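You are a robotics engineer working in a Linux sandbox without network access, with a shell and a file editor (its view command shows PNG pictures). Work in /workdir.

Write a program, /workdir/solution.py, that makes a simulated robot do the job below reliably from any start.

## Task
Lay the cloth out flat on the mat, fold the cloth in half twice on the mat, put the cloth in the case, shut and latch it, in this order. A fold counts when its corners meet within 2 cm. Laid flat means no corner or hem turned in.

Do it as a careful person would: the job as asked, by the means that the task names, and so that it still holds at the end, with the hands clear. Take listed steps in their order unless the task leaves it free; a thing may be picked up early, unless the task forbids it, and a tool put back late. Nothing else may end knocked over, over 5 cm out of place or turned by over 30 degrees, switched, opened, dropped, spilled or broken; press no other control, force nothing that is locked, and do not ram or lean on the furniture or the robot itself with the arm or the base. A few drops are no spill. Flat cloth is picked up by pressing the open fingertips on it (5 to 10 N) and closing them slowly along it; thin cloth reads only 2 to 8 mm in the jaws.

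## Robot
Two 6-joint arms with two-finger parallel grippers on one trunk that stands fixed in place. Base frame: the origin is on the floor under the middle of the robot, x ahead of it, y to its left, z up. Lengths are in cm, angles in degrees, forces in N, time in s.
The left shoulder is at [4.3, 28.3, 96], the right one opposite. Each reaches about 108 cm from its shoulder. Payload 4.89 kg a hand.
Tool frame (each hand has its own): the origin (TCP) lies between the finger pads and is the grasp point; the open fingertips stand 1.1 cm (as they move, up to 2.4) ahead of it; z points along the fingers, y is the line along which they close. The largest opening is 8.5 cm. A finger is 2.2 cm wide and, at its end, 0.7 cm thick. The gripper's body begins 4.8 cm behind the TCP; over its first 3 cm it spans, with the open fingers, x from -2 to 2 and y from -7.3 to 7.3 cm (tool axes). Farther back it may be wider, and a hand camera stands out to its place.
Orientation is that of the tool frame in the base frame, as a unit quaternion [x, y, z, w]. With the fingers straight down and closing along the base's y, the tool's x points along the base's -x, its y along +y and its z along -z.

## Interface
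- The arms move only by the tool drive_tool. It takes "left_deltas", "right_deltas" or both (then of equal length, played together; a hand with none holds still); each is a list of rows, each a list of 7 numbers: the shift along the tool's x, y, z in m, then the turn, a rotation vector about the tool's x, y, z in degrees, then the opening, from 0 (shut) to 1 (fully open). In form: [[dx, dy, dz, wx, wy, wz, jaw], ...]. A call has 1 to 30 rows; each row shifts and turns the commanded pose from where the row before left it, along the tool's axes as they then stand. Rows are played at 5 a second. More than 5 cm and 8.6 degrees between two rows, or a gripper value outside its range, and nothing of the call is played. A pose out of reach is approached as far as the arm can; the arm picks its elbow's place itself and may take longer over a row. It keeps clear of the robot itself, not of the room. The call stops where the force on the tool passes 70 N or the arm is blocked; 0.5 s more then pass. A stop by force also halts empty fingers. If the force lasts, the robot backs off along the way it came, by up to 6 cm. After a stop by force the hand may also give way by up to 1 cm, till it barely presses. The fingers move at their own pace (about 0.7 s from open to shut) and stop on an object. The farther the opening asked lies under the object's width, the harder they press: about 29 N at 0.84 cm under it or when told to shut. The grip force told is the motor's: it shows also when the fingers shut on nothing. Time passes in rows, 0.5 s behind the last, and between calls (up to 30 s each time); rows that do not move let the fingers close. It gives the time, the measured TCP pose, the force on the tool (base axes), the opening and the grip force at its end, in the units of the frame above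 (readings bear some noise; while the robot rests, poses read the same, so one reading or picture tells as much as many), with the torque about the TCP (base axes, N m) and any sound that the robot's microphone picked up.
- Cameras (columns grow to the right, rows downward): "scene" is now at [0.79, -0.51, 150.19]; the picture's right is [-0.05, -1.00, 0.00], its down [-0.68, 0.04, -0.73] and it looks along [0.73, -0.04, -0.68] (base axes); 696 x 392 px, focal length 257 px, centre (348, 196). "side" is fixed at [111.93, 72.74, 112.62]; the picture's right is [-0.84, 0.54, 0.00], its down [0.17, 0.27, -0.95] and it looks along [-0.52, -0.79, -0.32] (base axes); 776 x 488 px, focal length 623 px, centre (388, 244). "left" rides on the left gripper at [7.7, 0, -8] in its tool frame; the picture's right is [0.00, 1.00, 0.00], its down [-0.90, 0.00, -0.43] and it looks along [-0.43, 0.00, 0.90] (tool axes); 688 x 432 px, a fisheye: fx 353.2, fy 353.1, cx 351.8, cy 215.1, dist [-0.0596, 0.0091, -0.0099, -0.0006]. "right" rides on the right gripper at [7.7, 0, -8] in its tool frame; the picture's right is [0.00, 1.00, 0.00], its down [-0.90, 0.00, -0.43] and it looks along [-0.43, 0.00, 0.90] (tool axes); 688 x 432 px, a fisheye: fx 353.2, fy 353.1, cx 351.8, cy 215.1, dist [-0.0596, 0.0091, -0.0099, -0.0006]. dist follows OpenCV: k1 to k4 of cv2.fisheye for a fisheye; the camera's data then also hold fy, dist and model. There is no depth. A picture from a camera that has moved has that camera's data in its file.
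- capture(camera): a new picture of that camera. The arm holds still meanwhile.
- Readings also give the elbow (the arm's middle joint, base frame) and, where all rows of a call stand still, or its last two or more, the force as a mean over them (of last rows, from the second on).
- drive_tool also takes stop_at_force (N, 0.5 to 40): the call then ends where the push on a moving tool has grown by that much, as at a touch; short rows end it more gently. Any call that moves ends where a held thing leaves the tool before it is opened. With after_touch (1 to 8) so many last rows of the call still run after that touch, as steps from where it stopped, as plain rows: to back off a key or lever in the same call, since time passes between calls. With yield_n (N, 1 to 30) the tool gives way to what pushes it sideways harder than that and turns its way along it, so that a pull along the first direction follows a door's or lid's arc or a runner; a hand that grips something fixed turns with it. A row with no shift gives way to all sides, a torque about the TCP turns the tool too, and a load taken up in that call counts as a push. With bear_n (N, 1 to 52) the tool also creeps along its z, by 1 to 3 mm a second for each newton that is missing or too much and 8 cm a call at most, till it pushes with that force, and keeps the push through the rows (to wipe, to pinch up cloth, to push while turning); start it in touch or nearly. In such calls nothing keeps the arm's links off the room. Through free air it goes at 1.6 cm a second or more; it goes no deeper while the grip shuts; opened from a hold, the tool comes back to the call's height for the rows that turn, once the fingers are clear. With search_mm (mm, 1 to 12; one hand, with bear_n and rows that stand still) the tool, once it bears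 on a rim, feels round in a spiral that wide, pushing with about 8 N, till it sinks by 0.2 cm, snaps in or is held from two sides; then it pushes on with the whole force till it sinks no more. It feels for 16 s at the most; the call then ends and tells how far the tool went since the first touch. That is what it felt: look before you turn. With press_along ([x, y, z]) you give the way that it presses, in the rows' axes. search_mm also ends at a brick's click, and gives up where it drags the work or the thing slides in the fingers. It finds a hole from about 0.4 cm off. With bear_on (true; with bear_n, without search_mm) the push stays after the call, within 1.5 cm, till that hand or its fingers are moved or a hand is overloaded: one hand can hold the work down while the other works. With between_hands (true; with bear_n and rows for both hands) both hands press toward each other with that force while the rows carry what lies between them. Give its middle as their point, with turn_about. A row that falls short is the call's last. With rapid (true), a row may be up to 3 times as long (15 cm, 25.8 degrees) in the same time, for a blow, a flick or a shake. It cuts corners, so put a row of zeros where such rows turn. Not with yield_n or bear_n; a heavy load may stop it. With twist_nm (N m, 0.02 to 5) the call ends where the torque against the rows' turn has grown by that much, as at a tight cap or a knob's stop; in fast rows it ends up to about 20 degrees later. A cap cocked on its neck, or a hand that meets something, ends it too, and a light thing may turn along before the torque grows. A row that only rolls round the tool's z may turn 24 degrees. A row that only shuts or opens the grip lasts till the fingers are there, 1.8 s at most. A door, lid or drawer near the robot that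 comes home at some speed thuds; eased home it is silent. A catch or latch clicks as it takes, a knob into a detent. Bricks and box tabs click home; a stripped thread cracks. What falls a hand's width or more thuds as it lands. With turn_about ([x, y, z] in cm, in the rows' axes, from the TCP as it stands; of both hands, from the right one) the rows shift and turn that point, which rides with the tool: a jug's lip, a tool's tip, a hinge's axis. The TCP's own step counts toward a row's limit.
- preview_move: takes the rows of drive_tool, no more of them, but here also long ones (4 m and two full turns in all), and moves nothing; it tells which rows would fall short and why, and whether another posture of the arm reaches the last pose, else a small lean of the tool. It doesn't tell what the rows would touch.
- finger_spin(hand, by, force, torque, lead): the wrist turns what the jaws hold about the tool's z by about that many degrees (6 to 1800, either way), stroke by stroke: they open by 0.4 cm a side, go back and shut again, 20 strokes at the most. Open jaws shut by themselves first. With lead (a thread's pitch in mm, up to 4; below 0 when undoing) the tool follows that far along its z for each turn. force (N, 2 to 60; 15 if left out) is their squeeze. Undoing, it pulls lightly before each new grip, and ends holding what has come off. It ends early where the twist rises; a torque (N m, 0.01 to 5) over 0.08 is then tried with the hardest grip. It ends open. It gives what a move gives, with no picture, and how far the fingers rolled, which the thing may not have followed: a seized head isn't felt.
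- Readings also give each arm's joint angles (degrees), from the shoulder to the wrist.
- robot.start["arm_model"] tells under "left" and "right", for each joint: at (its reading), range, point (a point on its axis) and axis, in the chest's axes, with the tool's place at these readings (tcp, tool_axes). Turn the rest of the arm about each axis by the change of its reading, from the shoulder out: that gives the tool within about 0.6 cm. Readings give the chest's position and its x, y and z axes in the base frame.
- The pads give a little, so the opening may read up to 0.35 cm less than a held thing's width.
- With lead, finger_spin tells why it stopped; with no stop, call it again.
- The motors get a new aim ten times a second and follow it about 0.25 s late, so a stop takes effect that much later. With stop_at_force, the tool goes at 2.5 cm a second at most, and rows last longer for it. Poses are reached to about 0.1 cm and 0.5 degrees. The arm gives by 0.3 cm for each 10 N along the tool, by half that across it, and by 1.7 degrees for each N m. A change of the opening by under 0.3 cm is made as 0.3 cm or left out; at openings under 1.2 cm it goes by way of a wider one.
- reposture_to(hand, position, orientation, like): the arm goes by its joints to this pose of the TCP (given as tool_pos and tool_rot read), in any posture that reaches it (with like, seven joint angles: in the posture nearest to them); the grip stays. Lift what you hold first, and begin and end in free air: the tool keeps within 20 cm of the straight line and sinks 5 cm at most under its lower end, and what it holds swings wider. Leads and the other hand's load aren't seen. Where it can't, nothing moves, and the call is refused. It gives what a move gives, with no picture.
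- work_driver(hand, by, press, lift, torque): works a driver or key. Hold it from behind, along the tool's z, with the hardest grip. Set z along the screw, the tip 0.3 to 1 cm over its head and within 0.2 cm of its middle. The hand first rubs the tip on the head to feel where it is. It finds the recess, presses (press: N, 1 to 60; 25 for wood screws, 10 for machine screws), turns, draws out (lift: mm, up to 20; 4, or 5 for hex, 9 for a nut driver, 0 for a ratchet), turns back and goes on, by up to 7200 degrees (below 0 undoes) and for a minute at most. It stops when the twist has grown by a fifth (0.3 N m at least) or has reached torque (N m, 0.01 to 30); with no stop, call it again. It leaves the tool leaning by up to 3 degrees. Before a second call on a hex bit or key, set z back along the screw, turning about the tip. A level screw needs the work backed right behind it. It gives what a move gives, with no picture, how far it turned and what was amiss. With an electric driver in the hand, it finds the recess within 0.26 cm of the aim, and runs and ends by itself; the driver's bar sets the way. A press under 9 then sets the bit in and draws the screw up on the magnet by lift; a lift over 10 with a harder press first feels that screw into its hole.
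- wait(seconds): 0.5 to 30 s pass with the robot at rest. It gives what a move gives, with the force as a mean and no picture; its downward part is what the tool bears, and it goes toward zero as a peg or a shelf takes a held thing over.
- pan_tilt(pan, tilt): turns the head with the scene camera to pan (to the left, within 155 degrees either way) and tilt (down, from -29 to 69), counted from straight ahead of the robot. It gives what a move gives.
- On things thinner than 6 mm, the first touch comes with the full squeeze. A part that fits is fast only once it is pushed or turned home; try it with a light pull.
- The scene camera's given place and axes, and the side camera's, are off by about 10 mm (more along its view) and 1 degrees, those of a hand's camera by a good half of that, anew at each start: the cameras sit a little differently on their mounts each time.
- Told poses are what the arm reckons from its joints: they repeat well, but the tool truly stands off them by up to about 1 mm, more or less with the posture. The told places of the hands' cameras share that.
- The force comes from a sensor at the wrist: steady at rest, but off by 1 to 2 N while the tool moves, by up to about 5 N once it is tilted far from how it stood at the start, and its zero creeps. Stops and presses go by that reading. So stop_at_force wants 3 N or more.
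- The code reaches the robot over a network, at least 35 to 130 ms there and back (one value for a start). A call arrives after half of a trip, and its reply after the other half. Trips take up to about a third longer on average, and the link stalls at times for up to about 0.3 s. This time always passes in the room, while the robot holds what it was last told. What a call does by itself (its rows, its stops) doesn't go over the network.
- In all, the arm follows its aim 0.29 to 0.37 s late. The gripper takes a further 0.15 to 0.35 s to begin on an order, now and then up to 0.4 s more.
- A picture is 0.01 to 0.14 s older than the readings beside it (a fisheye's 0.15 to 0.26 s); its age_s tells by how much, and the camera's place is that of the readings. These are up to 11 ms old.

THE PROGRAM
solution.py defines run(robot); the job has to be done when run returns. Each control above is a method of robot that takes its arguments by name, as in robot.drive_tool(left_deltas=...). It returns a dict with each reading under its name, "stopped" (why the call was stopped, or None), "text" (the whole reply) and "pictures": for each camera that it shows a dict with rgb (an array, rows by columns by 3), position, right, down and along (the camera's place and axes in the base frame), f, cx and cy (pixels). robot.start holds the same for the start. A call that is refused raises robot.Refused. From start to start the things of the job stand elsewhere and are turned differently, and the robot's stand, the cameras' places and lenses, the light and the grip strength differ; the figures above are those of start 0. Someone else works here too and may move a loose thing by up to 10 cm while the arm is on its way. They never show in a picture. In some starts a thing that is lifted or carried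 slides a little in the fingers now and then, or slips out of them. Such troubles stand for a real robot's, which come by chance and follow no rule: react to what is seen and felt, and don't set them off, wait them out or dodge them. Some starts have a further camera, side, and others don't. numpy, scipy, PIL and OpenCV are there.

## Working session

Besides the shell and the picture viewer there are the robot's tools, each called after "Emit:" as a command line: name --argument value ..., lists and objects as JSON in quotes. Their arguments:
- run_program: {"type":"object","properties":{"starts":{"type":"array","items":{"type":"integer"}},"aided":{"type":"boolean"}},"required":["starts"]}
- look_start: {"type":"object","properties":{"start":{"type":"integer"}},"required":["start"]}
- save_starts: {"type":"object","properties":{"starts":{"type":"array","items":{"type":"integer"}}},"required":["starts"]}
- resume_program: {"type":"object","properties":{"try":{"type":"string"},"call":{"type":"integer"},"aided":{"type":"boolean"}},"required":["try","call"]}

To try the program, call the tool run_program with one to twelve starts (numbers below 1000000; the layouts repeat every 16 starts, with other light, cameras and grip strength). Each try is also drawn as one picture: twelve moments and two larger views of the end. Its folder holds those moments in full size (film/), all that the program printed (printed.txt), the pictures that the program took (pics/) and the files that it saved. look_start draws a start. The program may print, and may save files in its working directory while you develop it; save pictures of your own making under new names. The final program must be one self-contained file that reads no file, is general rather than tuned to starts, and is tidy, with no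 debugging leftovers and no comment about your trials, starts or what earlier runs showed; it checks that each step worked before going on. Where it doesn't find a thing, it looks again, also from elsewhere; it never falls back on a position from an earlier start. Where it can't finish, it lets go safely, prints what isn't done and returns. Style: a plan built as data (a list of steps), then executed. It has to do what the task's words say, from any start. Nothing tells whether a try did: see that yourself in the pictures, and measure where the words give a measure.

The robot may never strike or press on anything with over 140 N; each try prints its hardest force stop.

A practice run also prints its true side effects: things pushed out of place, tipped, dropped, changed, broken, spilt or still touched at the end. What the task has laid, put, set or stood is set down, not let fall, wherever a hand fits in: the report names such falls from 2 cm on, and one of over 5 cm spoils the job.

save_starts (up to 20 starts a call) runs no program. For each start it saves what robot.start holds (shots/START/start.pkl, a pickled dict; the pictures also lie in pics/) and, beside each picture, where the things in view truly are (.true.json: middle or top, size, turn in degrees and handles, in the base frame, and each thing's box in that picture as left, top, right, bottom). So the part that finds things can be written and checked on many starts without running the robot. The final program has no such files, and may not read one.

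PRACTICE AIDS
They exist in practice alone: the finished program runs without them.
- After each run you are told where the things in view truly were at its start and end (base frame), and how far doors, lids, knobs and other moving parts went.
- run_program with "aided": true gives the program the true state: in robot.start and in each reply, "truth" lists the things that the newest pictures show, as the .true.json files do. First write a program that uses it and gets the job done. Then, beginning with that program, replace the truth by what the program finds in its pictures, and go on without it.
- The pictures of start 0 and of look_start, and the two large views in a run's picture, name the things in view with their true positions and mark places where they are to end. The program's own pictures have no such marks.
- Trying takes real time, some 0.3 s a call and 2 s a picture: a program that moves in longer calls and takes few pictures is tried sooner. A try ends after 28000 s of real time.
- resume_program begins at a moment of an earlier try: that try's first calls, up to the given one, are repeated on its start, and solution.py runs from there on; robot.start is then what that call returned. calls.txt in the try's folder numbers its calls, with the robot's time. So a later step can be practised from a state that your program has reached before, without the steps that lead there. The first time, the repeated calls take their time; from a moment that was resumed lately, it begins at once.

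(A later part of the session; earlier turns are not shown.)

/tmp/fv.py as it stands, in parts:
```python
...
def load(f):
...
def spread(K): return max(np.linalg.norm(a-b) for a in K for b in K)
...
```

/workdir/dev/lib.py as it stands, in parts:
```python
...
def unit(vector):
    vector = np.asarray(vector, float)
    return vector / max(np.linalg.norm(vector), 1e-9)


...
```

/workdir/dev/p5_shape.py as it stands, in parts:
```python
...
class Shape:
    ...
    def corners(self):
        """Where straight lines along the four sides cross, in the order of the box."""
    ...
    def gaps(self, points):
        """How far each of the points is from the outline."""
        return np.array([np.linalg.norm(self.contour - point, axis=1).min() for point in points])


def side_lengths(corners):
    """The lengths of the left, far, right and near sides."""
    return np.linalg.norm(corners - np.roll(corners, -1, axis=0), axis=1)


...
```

View /tmp/m0.png

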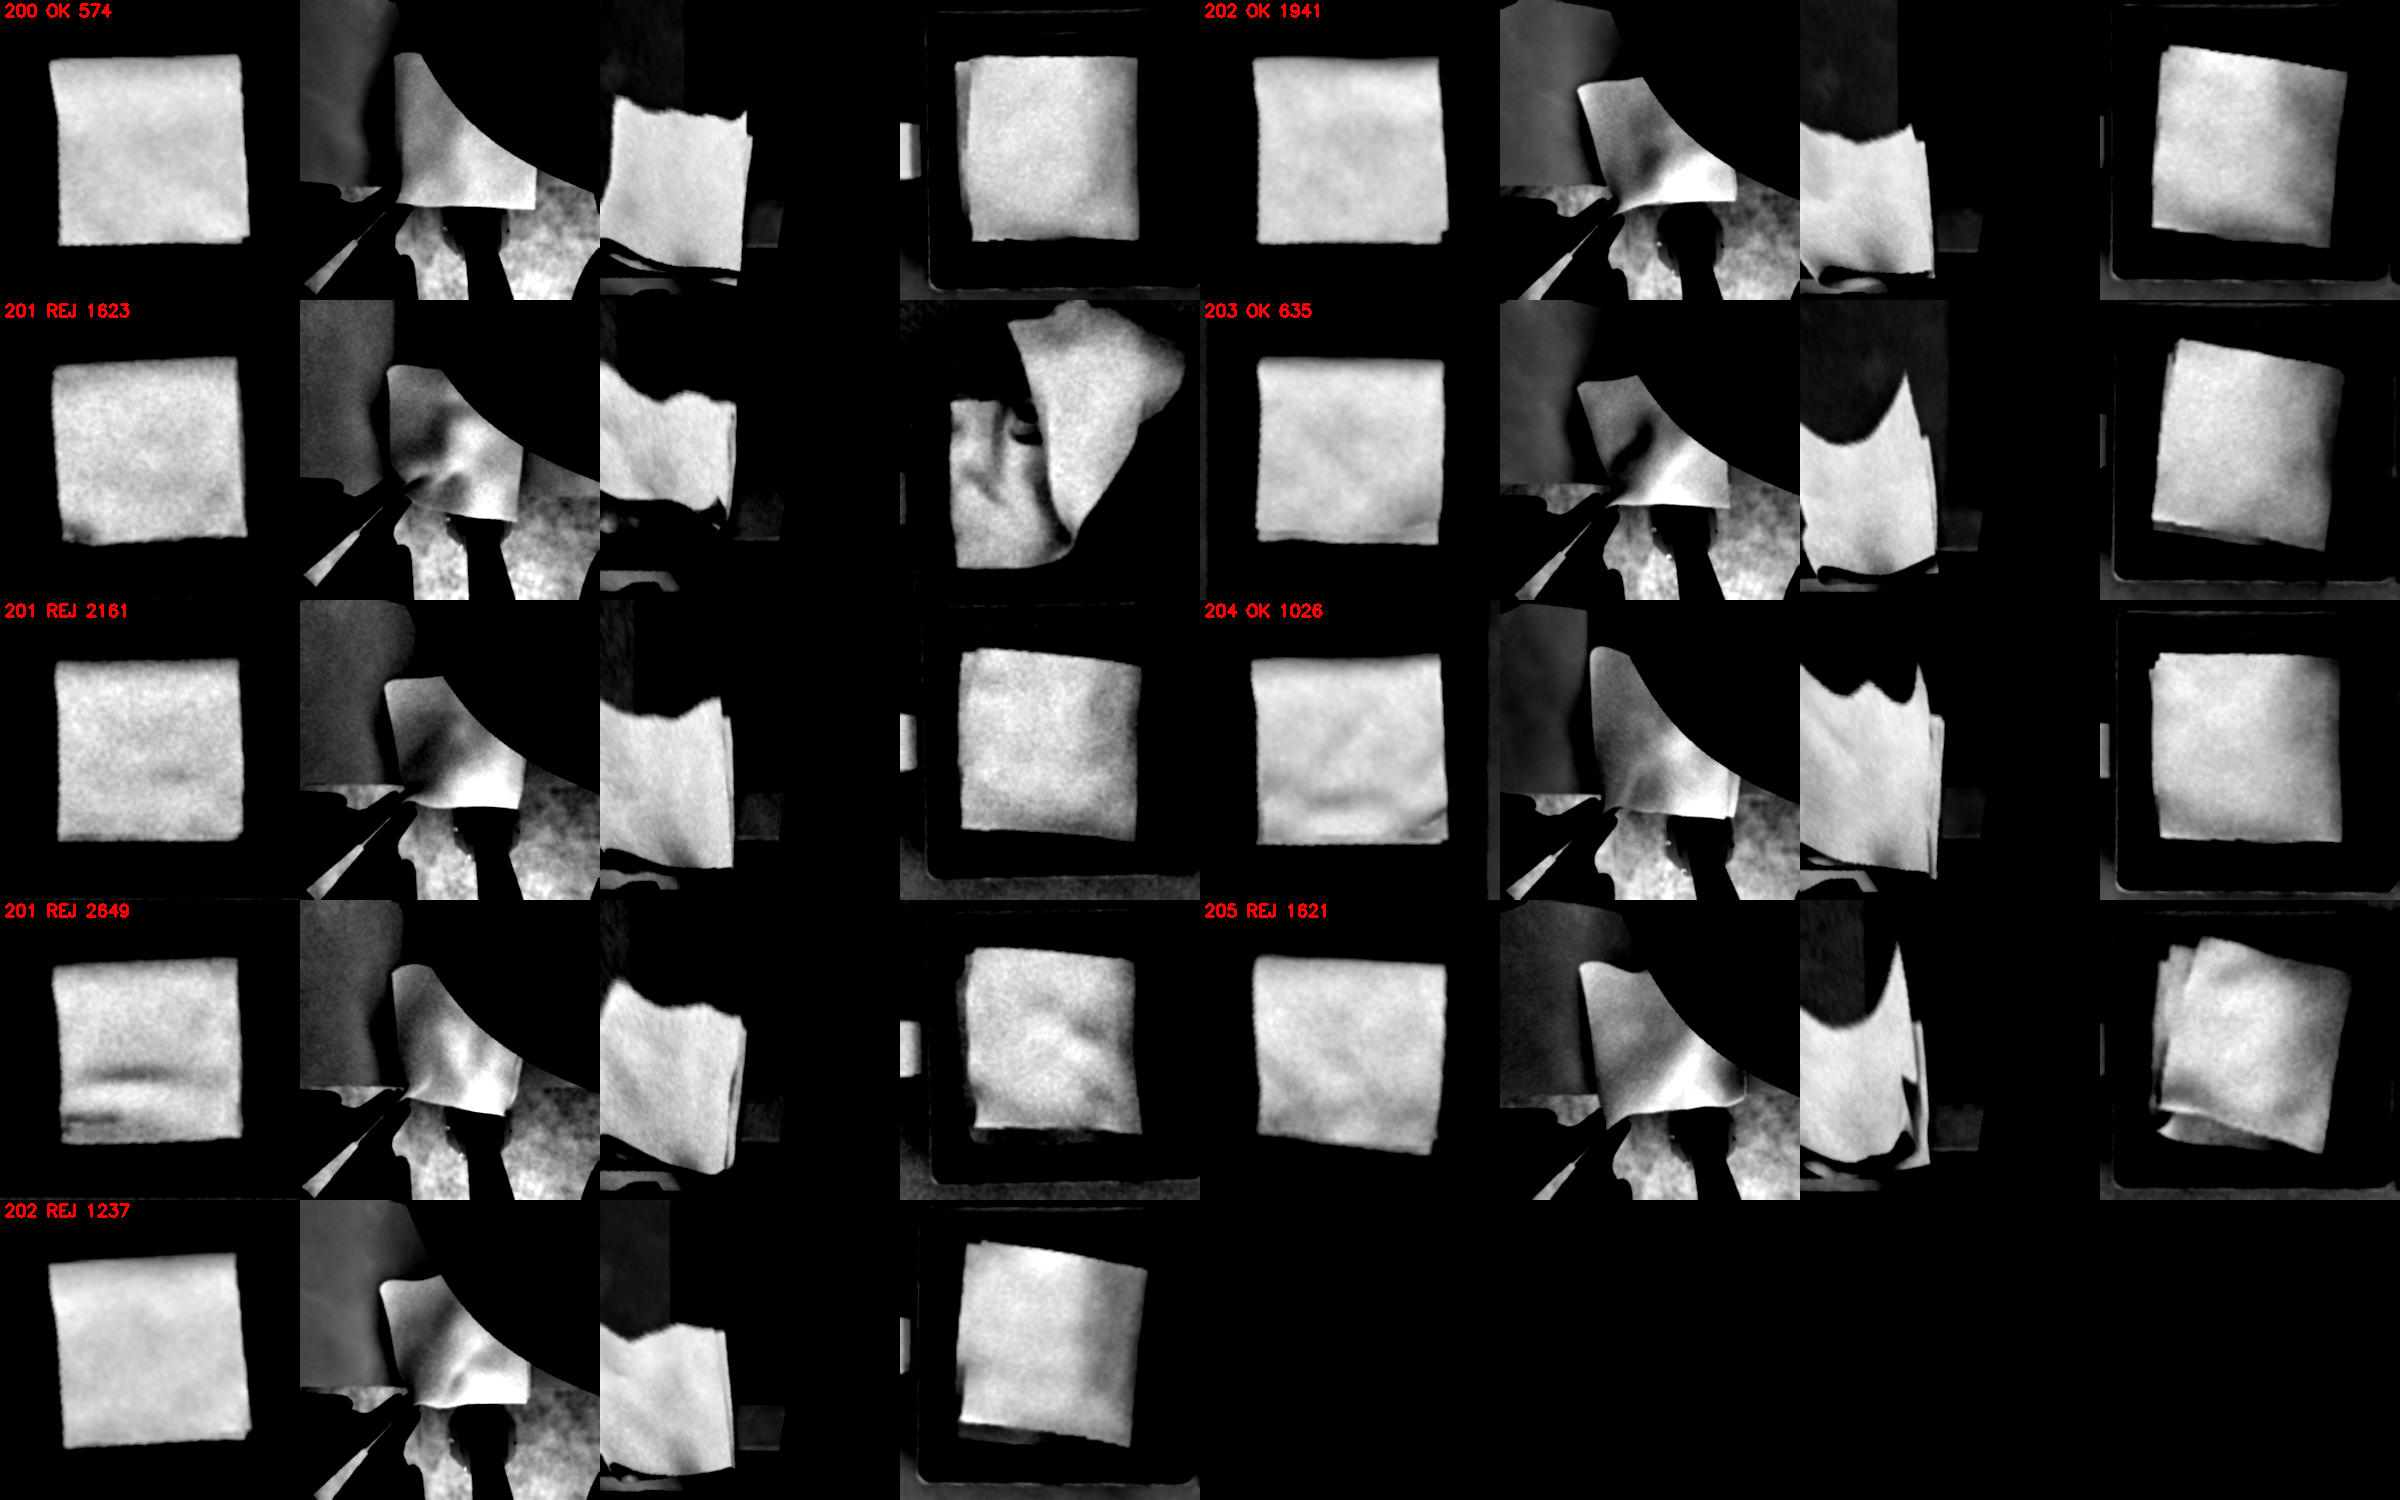

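View /tmp/m1.png

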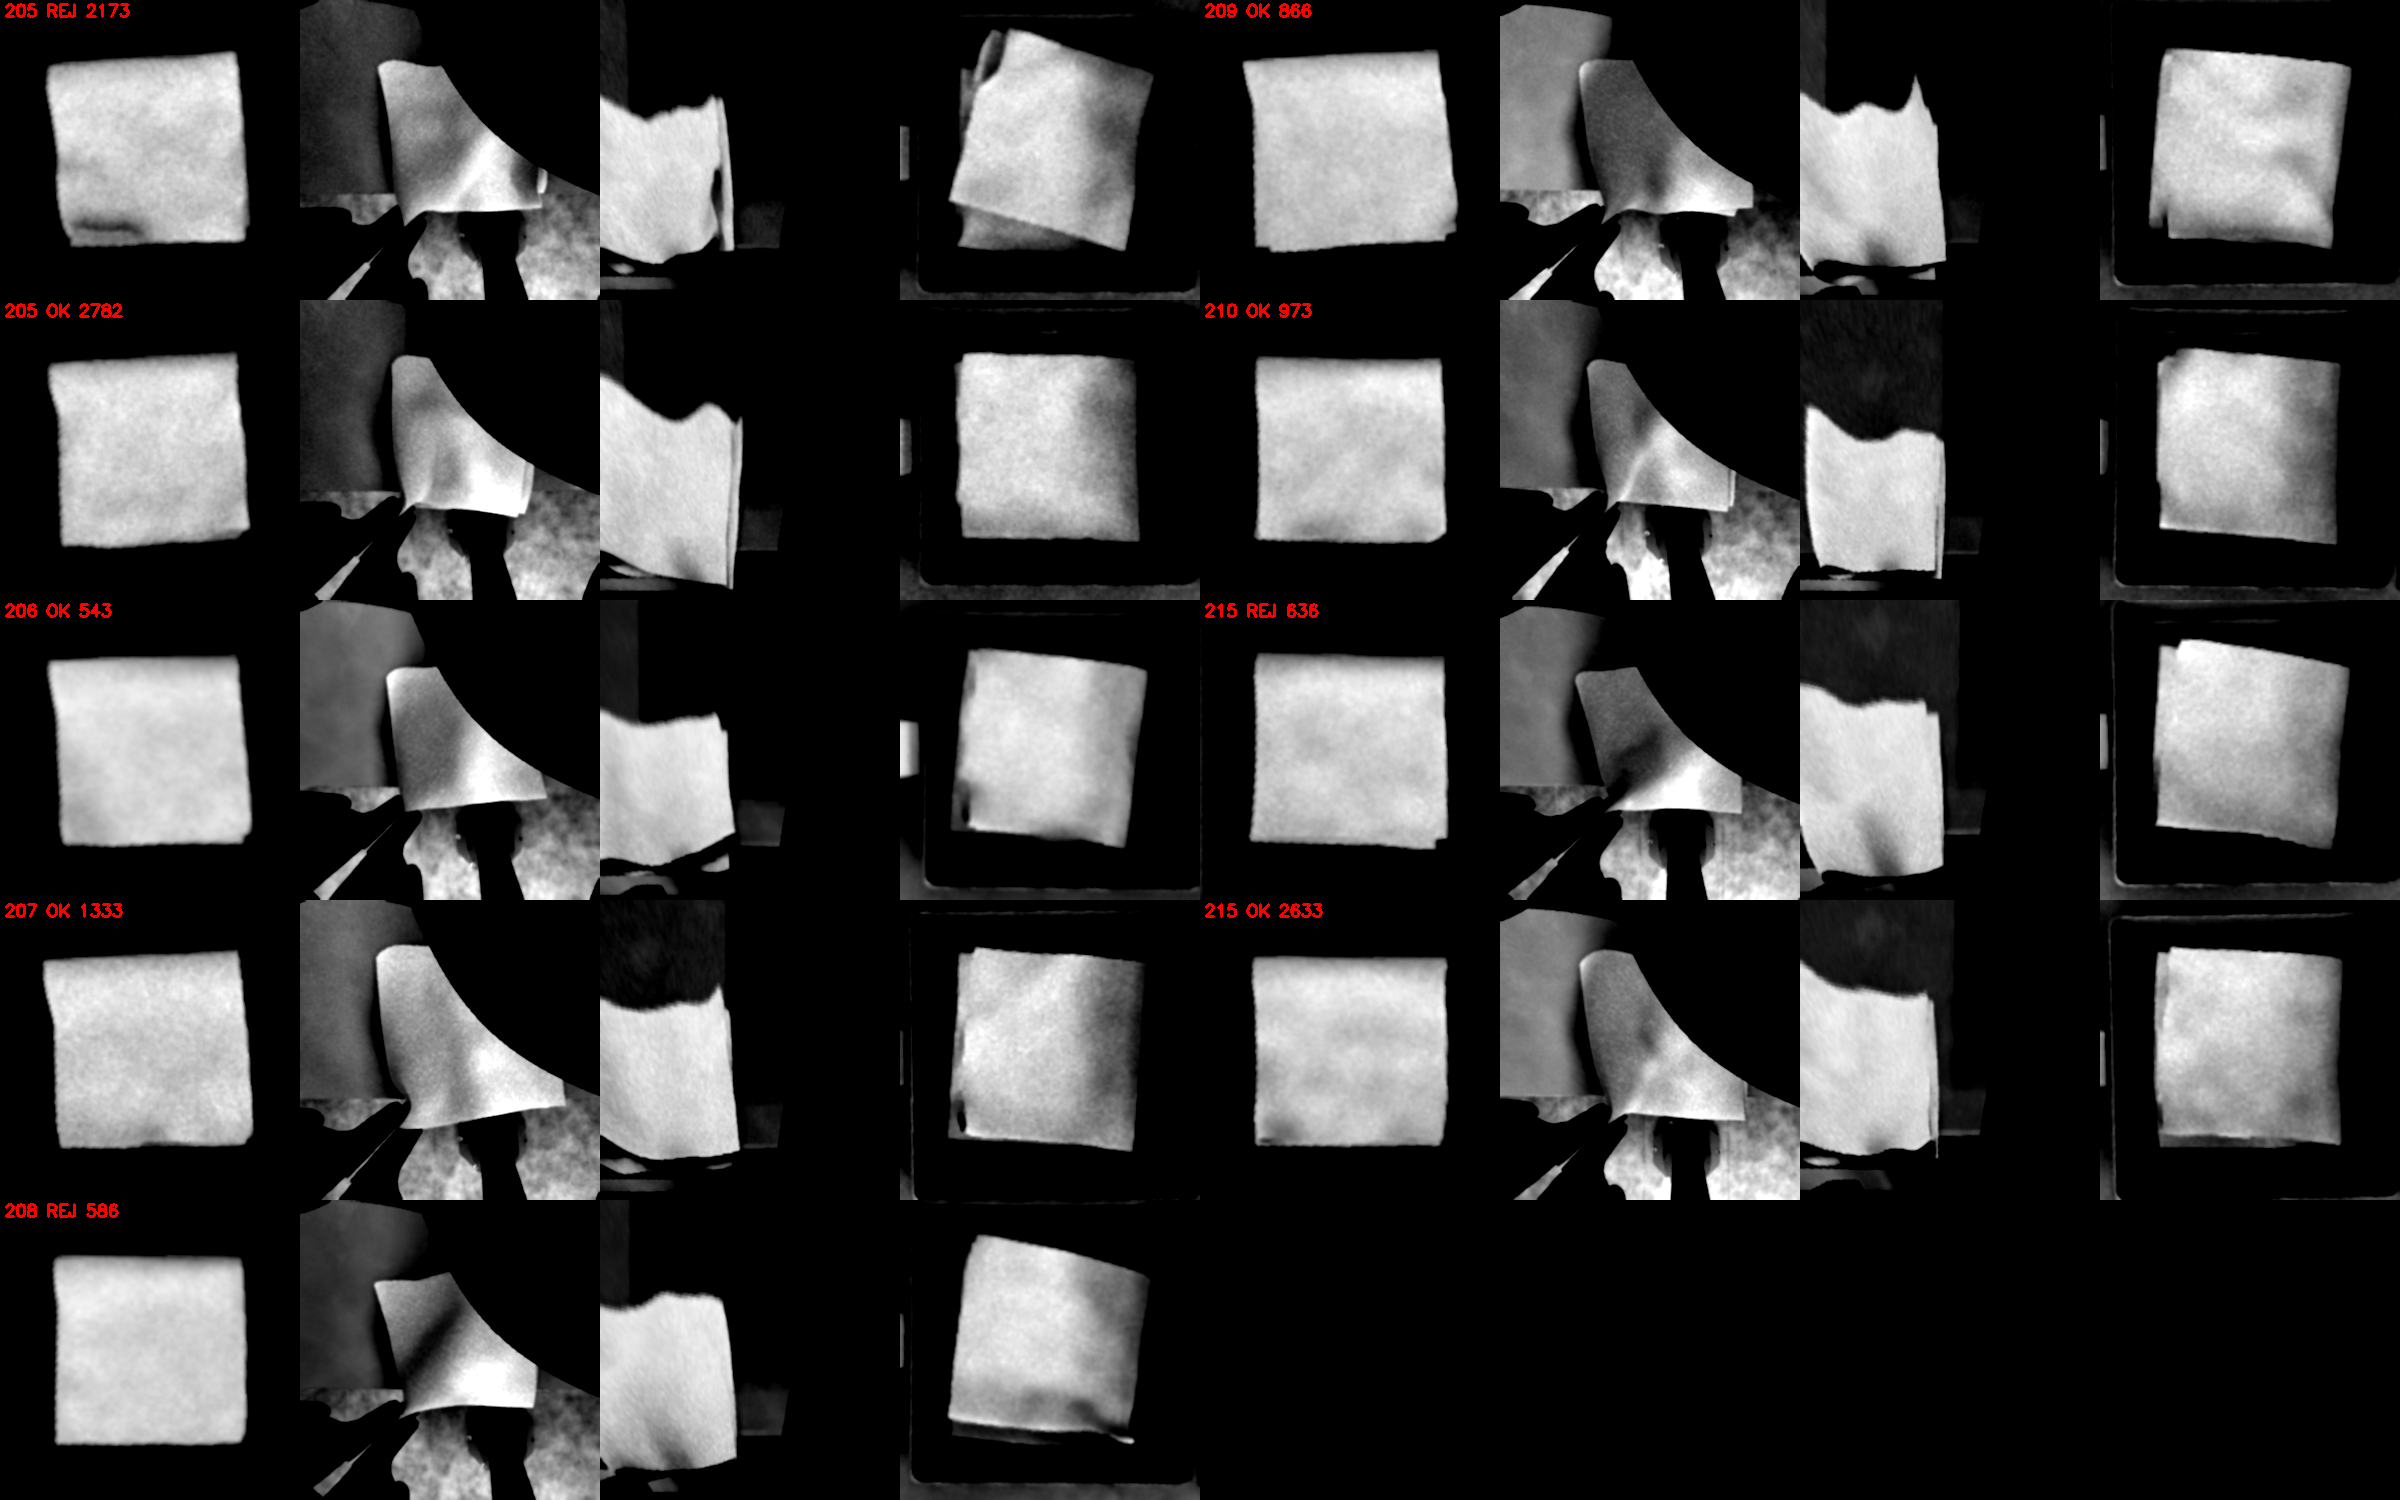

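```bash
cd /workdir; cat /tmp/fv.py | head -30; ls runs/*/folded_*.pkl | wc -l; ls runs/*/stowed_*.pkl | wc -l; grep -n "def store" -A8 dev/dbg.py; grep -n "def cloth" -A8 dev/dbg.py; for r in 100 101 102 103 104 105 106 107; do for d in runs/${r}_*; do echo $d $(grep -h "^END_ASIDE" $d/solution.py | cut -c1-18) $(ls $d | grep -c stowed_.*pkl); done; done | awk '{print substr($1,6,3),$4,$5}' | sort | uniq -c
```

```text
import sys; sys.path.insert(0,'/workdir/dev')
from off import *
import lib
def load(f):
    d=pickle.load(open(f,'rb')); job=SimpleNamespace(mat=Mat(**d['mat']),case=Case(**d['case']),side=d['side'],brink=d['brink'])
    views=[]
    for cam,pic,ta,pos,ax,kinds in d['views']:
        v=View(cam,pic,ta); v.position,v.axes,v.kinds=pos,ax,kinds; views.append(v)
    K=np.array(d['truth']['cloth']['own_corners'])
    if 'stowed' in f: s=Shape(job,views,Grid(job.case.centre,30,0.12),job.case.z+0.6)
    else: s=Shape(job,views,Grid(np.array(d['truth']['cloth']['centre'][:2]),30,0.12))
    return job,views,s,K
def spread(K): return max(np.linalg.norm(a-b) for a in K for b in K)
if __name__=='__main__':
    kind=sys.argv[1]; fs=sum((sorted(glob.glob('/workdir/runs/%s_start*/%s_*.pkl'%(r,kind))) for r in sys.argv[2].split(',')),[])
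    ims=[]
    for f in fs:
        job,views,s,K=load(f); idx=3 if kind=='folded' else 1
        C=s.corners(); ex=side_lengths(C)-job.side/2; est=0.5+ex[[idx-1,idx]].mean()+1.3*s.gaps(C)[idx]
        if est<float(sys.argv[3]) and spread(K)<1.85: continue
        g=Grid(s.middle,19,0.06); z=job.mat.z+0.2 if kind=='folded' else job.case.z+0.6
        v=views[-1] if kind=='folded' else views[0]
        im=v.from_above(g,z,np.ascontiguousarray(v.picture['rgb'][:,:,::-1])); im=np.clip(im*(200/np.percentile(im[...,2],95)),0,255).astype(np.uint8)
        px=lambda p:tuple(int(round(x)) for x in ((np.asarray(p[:2])-g.origin)/g.cell)[::-1])
        cv2.polylines(im,[np.array([px(p) for p in C])],True,(255,255,255),1)
        for p in K: cv2.circle(im,px(p),3,(0,0,255),1)
        im=np.ascontiguousarray(im[::-1,::-1]); cv2.putText(im,'%s e%.1f t%.1f'%(f.split('/')[3].replace('_start','/'),est,spread(K)),(3,14),0,.5,(255,255,255),1); ims.append(im)
    while len(ims)%6: ims.append(0*ims[0])
    cv2.imwrite('/tmp/m.png',np.vstack([np.hstack(ims[i:i+6]) for i in range(0,len(ims),6)]))
74
41
22:    def store(s,name,job,views):
23-        pickle.dump(dict(views=[(v.camera,v.picture,v.tool_axes,v.position,v.axes,v.kinds) for v in views],truth=dict(s.truth),mat=dict(job.mat.__dict__),case=dict(job.case.__dict__),side=job.side,brink=job.brink),open('%s_%d.pkl'%(name,s.calls),'wb'))
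24-    def wrap(s,robot):
25-        class W:
26-            def __getattr__(w,k):
27-                a=getattr(robot,k)
28-                if k in('start','Refused'): return a
29-                def f(**kw):
30-                    if s.t>s.limit: s.log('TIME LIMIT'); raise TimeUp()
37:    def cloth(s,tag=''):
38-        t=s.truth.get('cloth')
39-        if t: s.log('TRUE cloth',tag,t['own_corners'],'top',t['top_z'],s.gaps())
40-    def gaps(s):
41-        t=s.truth.get('cloth')
42-        if not t: return ''
43-        K=np.array(t['own_corners']); return 'd01,12,23,30,02,13=%s open %.2f'%(np.round([distance(K[a],K[b]) for a,b in((0,1),(1,2),(2,3),(3,0),(0,2),(1,3))],1),t['lies_open'])
44-    def save(s,name,img):
45-        s.n+=1; cv2.imwrite('d%03d_%s.jpg'%(s.n,name),img); s.log('  saved d%03d_%s'%(s.n,name))
      1 100 1.5 1
      1 101 1.5 1
      5 102 1.65 0
      6 102 1.65 1
      1 102 1.65 2
      2 103 1.4 0
      8 103 1.4 1
      2 103 1.4 2
      5 104 1.4 0
      7 104 1.4 1
      4 105 1.4 0
      8 105 1.4 1
     12 106 1.4 0
     12 107 1.4 0
```

```bash
cd /workdir; cat dev/p7_spread.py; cat dev/p2_motion.py
```

```text
# ---------------------------------------------------------------- laying the cloth out

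MARGIN = 2.0                   # from the mat's near edge to the laid cloth
CURLED = 1.0                   # a corner that stands so high would double over in the folding


def near_line(job):
    return MARGIN - job.mat.size[0] / 2


def trail_out(job):
    """Hang the cloth from the left hand and trail it toward the left; give its shape and far tip."""
    hands, mat = job.hands, job.mat
    start, end = mat.place(-7, middle_line(job) - 13), mat.place(-7, middle_line(job) + 29)
    carry(job, {"left": [at_height(hands.pose("left"), mat.z + 28), pose(start, mat.z + 37, -90)]}, 18)
    hands.wait()
    carry(job, {"left": [pose(start + (0, 4), mat.z + 31, -90), pose(end - (0, 12), mat.z + 4, -90),
                         pose(end, mat.z + 1.5, -90)]}, 13)
    shape = look_at_cloth(job, end - (0, 27), ["right"])
    return shape, shape.contour[np.argmax(np.linalg.norm(shape.contour - end, axis=1))]


def lay_away(job, longest, drop):
    """Hang the cloth taut between both hands and trail it onto the table, away from the robot."""
    start, end, y = near_line(job) - 4.5, near_line(job) + drop, middle_line(job)
    hang_abreast(job, (start, y, drop + 2, 0), min(hand_span(job), longest - 6))
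    span = pull_taut(job, longest)
    carry(job, abreast(job, [(start + 3, y, drop - 4, 0), (end - 7, y, 4, 0), (end, y, 1.5, 0)], span), 10)


def lay_toward(job):
    """Hang the cloth by the hem that is held and trail it onto the mat, toward the robot."""
    hem, side, y = near_line(job), job.side, middle_line(job) / 8
    hang_abreast(job, (hem + side + 5, y, side + 0.5, 20), hand_span(job))
    span = pull_taut(job, max(side - 2, hand_span(job) + 0.5))
    carry(job, abreast(job, [(hem + side, y, side - 6, 25), (hem + 10, y, 4.5, 42), (hem + 2, y, 1.3, 48)], span), 9)
    slip_off(job, -heading(job.mat.yaw), *HANDS)


def lay_on_mat(job):
    """Lift the cloth clear, however it is held, trail it onto the mat and let go."""
    hands, held = job.hands, job.hands.busy()
    now = {hand: hands.pose(hand) for hand in held}
    shift = job.mat.place(-8, middle_line(job)) - np.mean([step[:2] for step in now.values()], axis=0)
    hands.go({hand: [at_height(step, job.safe_z + 4), *(
        pose(step[:2] + shift + (ahead, 0), job.mat.z + height, step[3], step[4:] / 2)
        for ahead, height in ((0, 33), (3, 22), (12, 4)))] for hand, step in now.items()})
    let_go(job, *held)
    job.rise(*held)


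def fetch(job, shape):
    """Bring back a cloth that lies far to the right or in the case, by a spot that is clear of the walls."""
    walls = np.abs(outside_hull(shape.points, job.case.box_corners()[:, :2]))
    depths = cv2.distanceTransform(shape.mask.astype(np.uint8), cv2.DIST_L2, 3)[shape.mask] * shape.grid.cell
    point = shape.points[np.argmax(np.minimum(walls - 3, depths))]
    grip = Grip(job, "right", point, heading(job.case.yaw + 90), facing=wrap(job.case.yaw - 180))
    if grip.yaw is None:
        raise Trouble("the cloth is out of reach")
    job.rest("left")
    job.travel({"right": shifted(grip.stance(grip.width), z=10)}, {"right": grip.width})
    if not close_grips(job, {"right": grip}):
        raise Trouble("the fingers did not get hold of the cloth")
    lay_on_mat(job)


def first_tip(job, shape):
    """A tip that the left hand can pinch; after a setback, another one."""
    tips = [tip for tip in shape.tips()
            if job.mat.local(tip)[0] > job.brink + 2 and pinch_at(job, "left", tip, shape.inward(tip))]
    if tips:
        return tips[job.setbacks % min(len(tips), 3)]
    return shape.contour[np.argmin(np.linalg.norm(shape.contour - job.hands.arm["left"].base[:2], axis=1))]


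def open_up(job, shape):
    """From a heap to a cloth that lies open, with a free hem toward the robot.

    Trailed from any point, the cloth's far tip is a corner; trailed from that, the opposite one.
    Held at these two and trailed again, it is a triangle whose apex is a neighbour of both.
    """
    hands = job.hands
    tip = first_tip(job, shape)
    for enough in (0.87, 0.85, 0.75):
        job.rest("right")
        take_tip(job, "left", shape, tip)
        shape, tip = trail_out(job)
        DBG.log("LENGTH", round(distance(tip, hands.pose("left")[:2]), 1))  #DBG
        if distance(tip, hands.pose("left")[:2]) > enough * job.side:
            break
        let_go(job, "left")
    else:
        raise Trouble("no corner of the cloth came free")
    take_tip(job, "right", shape, tip)
    lay_away(job, 1.3 * job.side, 0.82 * job.side)
    let_go(job, "left")
    held = hands.pose("right")[:2]
    shape = look_at_cloth(job, held + (-10, 17), ["left"])
    apex = shape.contour[np.argmin(shape.contour[:, 0])]
    if shape.area < 0.75 * job.side ** 2 and distance(apex, held) > 0.62 * job.side:
        carry(job, {"right": pose(held, job.mat.z + 1.5, hands.pose("right")[3], (0, 22))})    # room for the other wrist
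        take_tip(job, "left", shape, apex, thickest=0.275)
        lay_away(job, job.side - 2, job.side - 2)
        let_go(job, "left")
    let_go(job, "right")


def near_hem(job, shape):
    """The left and right ends of a long, straight stretch of outline that faces the robot, or None."""
    left, right = shape.corners()[[0, 3]]
    along, offsets = unit(left - right) * np.sign(left[1] - right[1]), shape.contour - right
    ways = offsets[np.abs(offsets @ across(along)) < 1.8] @ along
    if not len(ways) or not 0.75 * job.side < np.ptp(ways) < job.side + 3:
        return None
    ends = right + np.outer([ways.max(), ways.min()], along)
    DBG.log("hem?", ends.ravel(), round(distance(*ends), 1), "bulge", round(shape.gaps(np.linspace(*ends, 20)).max(), 1))  #DBG
    on_table = job.mat.local(ends)[:, 0].min() > job.brink + 0.3
    return ends if on_table and shape.gaps(np.linspace(*ends, 20)).max() < 2.5 else None


def blunt_corners(job, shape):
    """Corners of an open cloth that are turned in a little: each one's place, way inward and depth."""
    corners = shape.corners()
    sides = side_lengths(corners)
    whole = np.abs(sides - job.side) < 1.8
    square = whole[3] and np.abs(outside_hull(shape.contour, corners)).mean() < 0.5
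    return [(corner, unit(corners[index - 2] - corner), gap)
            for index, (corner, gap) in enumerate(zip(corners, shape.gaps(corners)))
            if BLUNT < gap < 3 and square and (whole.all() or index in (0, 3))]


def spread_cloth(job):
    """Lay the cloth out flat on the mat."""
    shape = current_shape(job)
    done = []
    while True:
        leniency = 1 + 0.1 * max(len(done) - 4, 0)
        flat = lies_flat(job, shape, leniency)
        if flat and highest_corner(job, shape, range(4)) < CURLED * leniency ** 2:
            break
        if len(done) > 14 or job.is_late:
            raise Trouble("the cloth would not lie flat")
        layings = [deed for deed in done if deed != "ironed"]
        openness = shape.area / job.side ** 2
        hem = near_hem(job, shape) if openness > (0.56 if "opened" in layings[-2:] or not done else 0.75) else None
        blunt = blunt_corners(job, shape) if openness > 0.9 else []
        turn_over = flat or done[-1:] == ["ironed"] and any(inward[0] > 0 for _, inward, _ in blunt)
        DBG.log("CHOOSE", done, round(openness, 2), hem is not None, len(blunt))  #DBG
        if distance(shape.middle, job.case.centre) < 20 or shape.middle[1] < -32:
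            fetch(job, shape)
            done.append("fetched")
        elif hem is None or (job.retries > 1 and not done) or (layings[-2:] == ["away", "away"] and openness < 0.9):
            open_up(job, shape)
            done.append("opened")
        elif blunt and not flat and done[-1:] != ["ironed"]:
            for corner, inward, gap in blunt:
                hand = "left" if inward[1] < 0 else "right"
                job.rest(OTHER[hand])
                iron(job, {hand: (corner, inward)}, min(2 * gap + 2.5, 7))
            done.append("ironed")
        elif distance(*hem) > job.side - 2 and layings[-2:] != ["toward", "toward"] and not turn_over:
            take_hem(job, shape, hem)
            lay_toward(job)
            done.append("toward")
        else:
            take_hem(job, shape, hem, HEM_INSET if distance(*hem) > job.side - 2 else min(4.0, (distance(*hem) - 16) / 2))
            lay_away(job, job.side - 2, job.side - 2)
            let_go(job, *HANDS)
            done.append("away")
        shape = look_at_cloth(job, job.mat.place(-3, middle_line(job) / 2))
    job.side, job.shape = side_lengths(shape.corners()).mean(), shape


# ---------------------------------------------------------------- motion

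class Hands:
    """Both hands: their latest readings and their moves."""

    def __init__(self, robot):
        self.robot = robot
        self.reading = robot.start
        self.arm = {hand: Arm(hand, robot.start) for hand in HANDS}
        self.opening = {hand: min(self.width(hand), FULL_OPENING) for hand in HANDS}
        self.empty = dict.fromkeys(HANDS, 0.0)     # what the jaws read when shut on nothing

    def frame(self, hand):
        return (np.array(self.reading[hand + "_tool_pos"], float),
                Rotation.from_quat(self.reading[hand + "_tool_rot"]).as_matrix())

    def pose(self, hand):
        return pose_of(*self.frame(hand))

    def width(self, hand):
        return self.reading[hand + "_width"]

    def force(self, hand):
        return np.array(self.reading.get(hand + "_mean force", self.reading[hand + "_ft_force"]))

    def thickness(self, hand):
        return self.width(hand) - self.empty[hand]

    def holds(self, hand):
        return self.opening[hand] == 0 and self.thickness(hand) > 0.055

    def busy(self):
        return [hand for hand in HANDS if self.holds(hand)]

    def heard(self, sound):
        return any(line.startswith("heard") and sound in line for line in self.reading["text"].splitlines())

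    def wait(self, seconds=0.5):
        self.reading = self.robot.wait(seconds=seconds)

    def play(self, tracks, openings=None, **options):
        """Drive the hands through equally long lists of poses; tell why that stopped, if it did."""
        rows = {}
        for hand, track in tracks.items():
            widths = np.broadcast_to((openings or self.opening).get(hand, self.opening[hand]), len(track))
            tcp, axes = self.frame(hand)
            rows[hand] = []
            for step, width in zip(track, widths):
                new_tcp, new_axes = tool_frame(step)
                turn = Rotation.from_matrix(axes.T @ new_axes).as_rotvec(degrees=True)
                row = [*(axes.T @ (new_tcp - tcp) / 100), *turn, width / FULL_OPENING]
                rows[hand].append([float(value) for value in row])
                tcp, axes = new_tcp, new_axes
            self.opening[hand] = float(widths[-1])
        for first in range(0, len(track), 30):
            deltas = {hand + "_deltas": part[first:first + 30] for hand, part in rows.items()}
            self.reading = self.robot.drive_tool(**deltas, **options)
            DBG.drive(self, options)  #DBG
            if self.reading["stopped"]:
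                return self.reading["stopped"]
        return None

    def trace(self, routes, speed=18.0, openings=None, **options):
        """Move smoothly from where the hands are through their routes (as many poses each)."""
        knots = {hand: np.array([self.pose(hand), *route]) for hand, route in routes.items()}
        legs = 1e-3
        for route in knots.values():
            steps = np.diff(route, axis=0)
            turn = np.abs(steps[:, 3]) + np.linalg.norm(steps[:, 4:], axis=1)
            legs = np.maximum(legs, np.maximum(np.linalg.norm(steps[:, :3], axis=1) / speed, turn / 36))
        times = np.concatenate([[0], np.cumsum(legs)])
        count = int(np.ceil(times[-1] / ROW_TIME))
        pace = np.array([0.35, 0.7] + [1] * (count - 2) + [0.7, 0.35] if count > 2 else [1] * count)
        moments = np.cumsum(pace) / pace.sum() * times[-1]
        tracks = {hand: np.column_stack([np.interp(moments, times, column) for column in route.T])
                  for hand, route in knots.items()}
        return self.play(tracks, openings, **options)

    def go(self, routes, speed=18.0, openings=None):
        """Move through free air, leaning where the reach needs it, and make sure of arriving."""
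        routes = {hand: [self.arm[hand].within_reach(step) for step in np.atleast_2d(route)]
                  for hand, route in routes.items()}
        for _ in range(2):
            stopped = self.trace(routes, speed, openings)
            if stopped and "left the tool" in stopped and not any(map(self.holds, routes)):
                continue
            routes = {hand: route[-1:] for hand, route in routes.items()}
            short = max(distance(self.pose(hand)[:3], route[0][:3]) for hand, route in routes.items())
            if stopped or not 0.8 < short < 4:
                break
        if stopped or short > 1.5:
            raise Trouble(f"a hand did not get through ({stopped or 'fell short'})")

    def set_opening(self, openings):
        self.play({hand: [self.pose(hand)] for hand in openings}, openings)

    def touch(self, targets, force=4.0, speed=2.5):
        """Creep toward the targets until something is felt; tell whether it was."""
        routes = {hand: [target] for hand, target in targets.items()}
        return self.trace(routes, speed, stop_at_force=force) is not None
```

```bash
cd /workdir; cat > /tmp/fo.py <<'EOF'
exec(open('/tmp/fv.py').read().split("if __name__")[0])
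import re,os
for d in sorted(glob.glob('/workdir/runs/10[2-5]_start*')):
    fs=sorted(glob.glob(d+'/folded_*.pkl')+glob.glob(d+'/stowed_*.pkl'),key=lambda f:int(re.findall(r'_(\d+)\.pkl',f)[0]))
    for a,b in zip(fs,fs[1:]):
        if 'folded' in a and 'stowed' in b:
            ja,va,sa,Ka=load(a); jb,vb,sb,Kb=load(b)
            if sb.area<50: continue
            o=np.argsort(Ka[:,2])   # bottom to top on mat
            Ca=sa.corners(); Cb=sb.corners()
            # u: from first crease toward hems ; v: from second crease toward the ends
            ua=unit(Ca[2]-Ca[1]+Ca[3]-Ca[0]); va_=unit(Ca[0]-Ca[1]+Ca[3]-Ca[2])
            ub=unit(Cb[1]-Cb[0]+Cb[2]-Cb[3]); vb_=unit(Cb[0]-Cb[3]+Cb[1]-Cb[2])
            A=(Ka[o,:2]-Ka[o[0],:2])@np.array([ua,va_]).T; B=(Kb[o,:2]-Kb[o[0],:2])@np.array([ub,vb_]).T
            ex=side_lengths(Cb)-jb.side/2; exa=side_lengths(Ca)-ja.side/2
            f=lambda x:' '.join('%5.1f'%t for t in x)
            print(d.split('/')[-1].replace('_start','/').ljust(8),o,'mat u',f(A[1:,0]),' v',f(A[1:,1]),'s %.1f'%spread(Ka),'| case u',f(B[1:,0]),' v',f(B[1:,1]),'s %.1f'%spread(Kb),'| ex',f(ex),'g %.2f'%sb.gaps(Cb)[1],'| exmat',f(exa))
EOF
python3 /tmp/fo.py
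```

```text
102/80   [2 3 1 0] mat u  -0.0   0.9   0.3  v   0.3  -0.7  -0.4 s 1.3 | case u  -0.7   0.1  -0.4  v   0.9  -0.3   0.2 s 1.4 | ex  -0.1   0.3   0.3  -0.0 g 0.58 | exmat   0.6   0.4   0.1   0.6
102/80   [1 2 0 3] mat u   0.2   0.7   0.3  v   0.8   0.3   0.4 s 0.8 | case u  -3.2 -15.7 -14.7  v   4.9   9.6   8.8 s 17.0 | ex   6.0  -1.2   5.7  -3.0 g 0.37 | exmat   0.2   0.2   0.5   0.1
102/83   [0 3 2 1] mat u  -0.1   0.1  -0.5  v   0.6   1.5   0.7 s 1.5 | case u  -1.3 -12.8 -12.7  v  -0.1  12.8  11.9 s 16.1 | ex   3.6   2.7  10.2  -1.5 g 1.21 | exmat   0.5   0.8   1.5   0.3
102/84   [1 2 3 0] mat u   0.2   0.4   0.5  v   0.8   0.5   0.7 s 1.2 | case u  -0.9  -0.7  -0.9  v   1.7   1.2   1.6 s 1.9 | ex   1.1   0.6   0.6  -0.3 g 0.80 | exmat   0.2   0.7   0.7   0.4
102/85   [0 3 2 1] mat u  -0.4  -0.3  -0.3  v   4.1   3.9   3.1 s 4.1 | case u  -0.9  -2.4  -2.6  v   2.5   3.2   2.0 s 4.1 | ex   2.9   1.4   0.1  -0.6 g 1.05 | exmat   0.2   0.4   1.8   0.2
102/86   [3 2 1 0] mat u   0.3  -1.2   0.0  v   0.4  -0.8  -0.1 s 2.3 | case u  -1.9  -2.4  -1.8  v   2.5   1.8   2.7 s 3.5 | ex   1.7   1.1   1.2  -0.5 g 1.05 | exmat   0.2   0.5   0.3   0.5
102/87   [0 1 2 3] mat u  -0.1   0.4  -0.3  v  -0.5  -0.4  -0.2 s 0.7 | case u   3.1   0.1  -0.2  v  -6.6  -0.5  -0.2 s 7.1 | ex   1.8   1.7   2.5   0.3 g 0.76 | exmat   0.2   0.5   0.2   0.4
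102/92   [2 3 1 0] mat u   0.3   0.7   0.7  v   0.2  -0.3   0.2 s 0.9 | case u  -0.7  -0.6  -0.5  v   0.7   0.1   0.6 s 1.0 | ex   0.9   0.2   0.3  -0.3 g 0.76 | exmat   0.4   0.4   0.2   0.3
103/100  [1 2 3 0] mat u   2.1   2.5   2.8  v   1.8   1.6   1.4 s 3.1 | case u   1.0   1.1   0.8  v   1.7   1.6   2.3 s 2.8 | ex   0.0   0.1   1.0  -0.3 g 0.30 | exmat   0.2   0.5   0.4   0.5
103/103  [2 0 1 3] mat u   0.6  -0.3   0.6  v  -0.1   0.4  -0.1 s 1.0 | case u  -0.7  -0.8  -0.7  v   0.7   0.8   0.6 s 1.4 | ex   0.6   0.1   0.7  -0.0 g 0.91 | exmat   0.5   0.3   0.2   0.7
103/106  [0 1 3 2] mat u  -0.3  -1.4  -1.1  v   0.2  -0.0   0.5 s 1.4 | case u  -0.0   0.1  -0.4  v  -0.7  -1.5  -0.2 s 1.5 | ex   0.4   0.0   1.5  -0.1 g 0.35 | exmat   0.6   0.4   0.6   1.0
103/107  [3 2 1 0] mat u   0.1   0.1  -0.1  v   0.7   0.6   0.1 s 1.2 | case u  -0.2  -1.0  -1.1  v   1.2   1.1   0.9 s 1.6 | ex   1.0   0.2   0.5  -0.5 g 0.37 | exmat   0.1   0.3   0.4   0.2
103/107  [1 2 3 0] mat u   0.2   0.8   0.7  v   0.4   0.5  -0.0 s 0.9 | case u  -0.7  -0.4  -0.8  v   1.3   1.2   0.9 s 1.5 | ex   0.7   0.1   0.9  -0.5 g 0.60 | exmat   0.4   0.4   0.3   0.7
103/108  [0 1 2 3] mat u   0.5   0.7   0.9  v  -0.1  -0.2  -0.6 s 1.6 | case u  -0.3  -0.4  -0.1  v   0.7   0.8   0.3 s 0.9 | ex   0.8   0.2   0.4  -0.2 g 0.79 | exmat   0.6   0.4   0.2   0.5
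103/111  [3 0 1 2] mat u   0.1   0.2   0.5  v   0.4  -0.2  -0.1 s 0.7 | case u  -0.5  -0.5  -0.5  v   1.4   1.0   1.1 s 1.5 | ex   0.7   0.1   0.6  -0.5 g 0.54 | exmat   0.3   0.5   0.3   0.3
103/96   [0 3 1 2] mat u   0.3  -0.3   0.3  v  -0.8  -1.2  -0.6 s 1.2 | case u   0.1  -1.4  -1.4  v  -1.1  -0.3   0.5 s 2.5 | ex   1.9   0.2   0.5  -0.3 g 0.85 | exmat   0.3   0.6   0.6   0.0
103/96   [3 0 1 2] mat u   1.6   1.8   2.0  v   1.8   1.5   1.7 s 2.7 | case u   1.0   0.3  -0.1  v   2.4   1.8   2.1 s 2.9 | ex   1.5   0.3   0.7   0.1 g 0.49 | exmat   0.4   0.4   0.2   0.3
103/97   [0 1 2 3] mat u  -0.8   0.1   0.0  v   0.2  -0.1  -0.2 s 1.0 | case u  -0.6  -0.5   0.1  v   0.5   1.0   0.0 s 1.1 | ex   0.3   0.7   0.3  -0.3 g 0.70 | exmat   0.3   0.6   0.3   0.1
103/98   [1 2 3 0] mat u  -0.3  -1.4  -0.1  v   1.2  -0.6   1.1 s 2.3 | case u  -0.5  -2.5  -0.9  v   1.7   0.5   2.1 s 2.7 | ex   1.3   0.6   0.9  -0.5 g 0.75 | exmat   0.2   0.6   0.2  -0.2
103/99   [1 2 3 0] mat u   0.3   0.4   0.4  v   0.5   0.2   0.2 s 1.0 | case u   0.7  -0.5  -0.5  v   2.2   2.3   2.2 s 3.1 | ex   1.5   0.2   0.9  -0.5 g 0.51 | exmat   0.4   0.6   0.4   0.2
104/112  [1 2 0 3] mat u  -0.2   0.6   0.7  v  -0.1   0.1  -0.3 s 1.0 | case u   0.2   0.2   0.3  v  -0.4   0.6  -0.2 s 1.2 | ex   0.5   0.1   0.4  -0.2 g 0.46 | exmat   0.7   0.4   0.2   0.7
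104/113  [0 1 2 3] mat u  -0.8  -1.0  -0.2  v  -0.2  -0.0  -0.2 s 1.0 | case u   0.2   0.7  -0.2  v  -0.6  -1.0  -0.7 s 1.2 | ex   1.0  -0.0   0.6   0.1 g 0.62 | exmat   0.5   0.5   0.2   0.7
104/116  [1 2 3 0] mat u   0.5   1.1   1.2  v  -0.2  -0.3  -0.5 s 1.4 | case u   0.1   0.1  -0.1  v   0.9   0.8   0.9 s 0.9 | ex   0.2  -0.1   0.6  -0.2 g 0.40 | exmat   0.4   0.5  -0.1   0.8
104/117  [3 2 0 1] mat u   0.0   0.5   0.7  v   0.5  -0.1  -0.9 s 1.6 | case u   3.1   0.3   0.6  v  -0.9  -0.6  -1.2 s 3.3 | ex   2.7   1.1   0.2  -1.0 g 1.15 | exmat   0.3   0.2   0.3   0.7
104/120  [3 2 1 0] mat u   0.1   0.1   0.6  v   0.0  -0.3  -0.4 s 0.7 | case u  -0.5  -0.7  -0.6  v   0.7   0.6   0.6 s 0.9 | ex   0.4  -0.0   0.6  -0.4 g 0.45 | exmat   0.4   0.4   0.1   0.6
104/123  [1 2 0 3] mat u   0.1   0.0   0.2  v  -0.1  -0.3  -0.3 s 0.4 | case u   0.2  -1.2  -1.2  v  -0.4   0.2   0.2 s 1.6 | ex   1.6  -0.3   0.8   0.6 g 0.38 | exmat   0.3   0.8   0.0   0.1
104/127  [0 3 1 2] mat u  -0.2  -0.3  -0.5  v   0.7   1.3   0.9 s 2.7 | case u   0.1  -0.3  -0.1  v   0.0   1.1   0.7 s 1.4 | ex   0.1   0.1   0.7  -0.2 g 0.42 | exmat  -0.0   0.5   0.1   0.2
105/128  [2 3 0 1] mat u   0.2   1.0   1.1  v   0.4  -0.3  -0.5 s 1.3 | case u  -0.4  -1.1  -1.0  v   0.8   0.5   0.3 s 1.2 | ex   1.4   0.1   0.7  -0.2 g 0.67 | exmat   0.3   0.4   0.2   1.0
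105/129  [3 2 1 0] mat u   0.2   0.4   0.9  v   0.0   0.0  -0.4 s 1.4 | case u  -0.1   0.0  -0.2  v   1.1   0.9   1.2 s 1.8 | ex   0.4  -0.2   0.6  -0.3 g 0.39 | exmat   0.3   0.5   0.2   0.5
105/130  [1 2 3 0] mat u  -0.2   0.2   0.4  v  -0.3  -0.1  -0.1 s 0.9 | case u  -0.7  -1.1  -1.2  v   0.6   0.8   1.0 s 1.6 | ex   1.5  -0.3   0.6  -0.3 g 0.88 | exmat   0.2   0.4   0.2   0.4
105/131  [1 2 0 3] mat u  -0.1   0.4   0.1  v  -0.0  -0.2  -0.5 s 0.6 | case u   0.3  -0.3  -0.2  v  -0.2   0.5   0.2 s 1.0 | ex   0.4  -0.1   0.6  -0.5 g 0.58 | exmat   0.3   0.3  -0.1   0.6
105/132  [2 0 1 3] mat u   0.6  -0.3   0.8  v  -0.2  -0.0  -0.3 s 1.1 | case u  -0.5  -1.1  -0.4  v   1.0   0.5   0.8 s 1.2 | ex   0.4   0.2   0.9  -0.2 g 0.47 | exmat   0.6   0.5   0.3   1.1
105/135  [2 0 1 3] mat u   0.5  -0.1   0.8  v   0.6  -0.2  -0.2 s 1.0 | case u  -0.1  -0.3   0.2  v   1.3   0.4   0.6 s 1.3 | ex   0.4   0.6   0.9   0.1 g 0.34 | exmat   0.5   0.8   0.6   0.7
105/136  [3 2 1 0] mat u   0.3   0.4   0.9  v   0.0   0.2  -0.2 s 1.0 | case u  -0.3  -0.5  -0.4  v   0.7   0.8   0.5 s 0.9 | ex   0.6  -0.0   0.6  -0.4 g 0.48 | exmat   0.4   0.7   0.5   0.5
105/138  [0 3 1 2] mat u  -0.2   0.7   1.0  v  -0.1  -0.6  -0.4 s 1.3 | case u   0.4   0.2   0.1  v  -0.8  -0.3  -0.1 s 1.2 | ex   0.7   0.4   0.7   0.2 g 0.50 | exmat   0.4   0.6   0.4   0.7
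```

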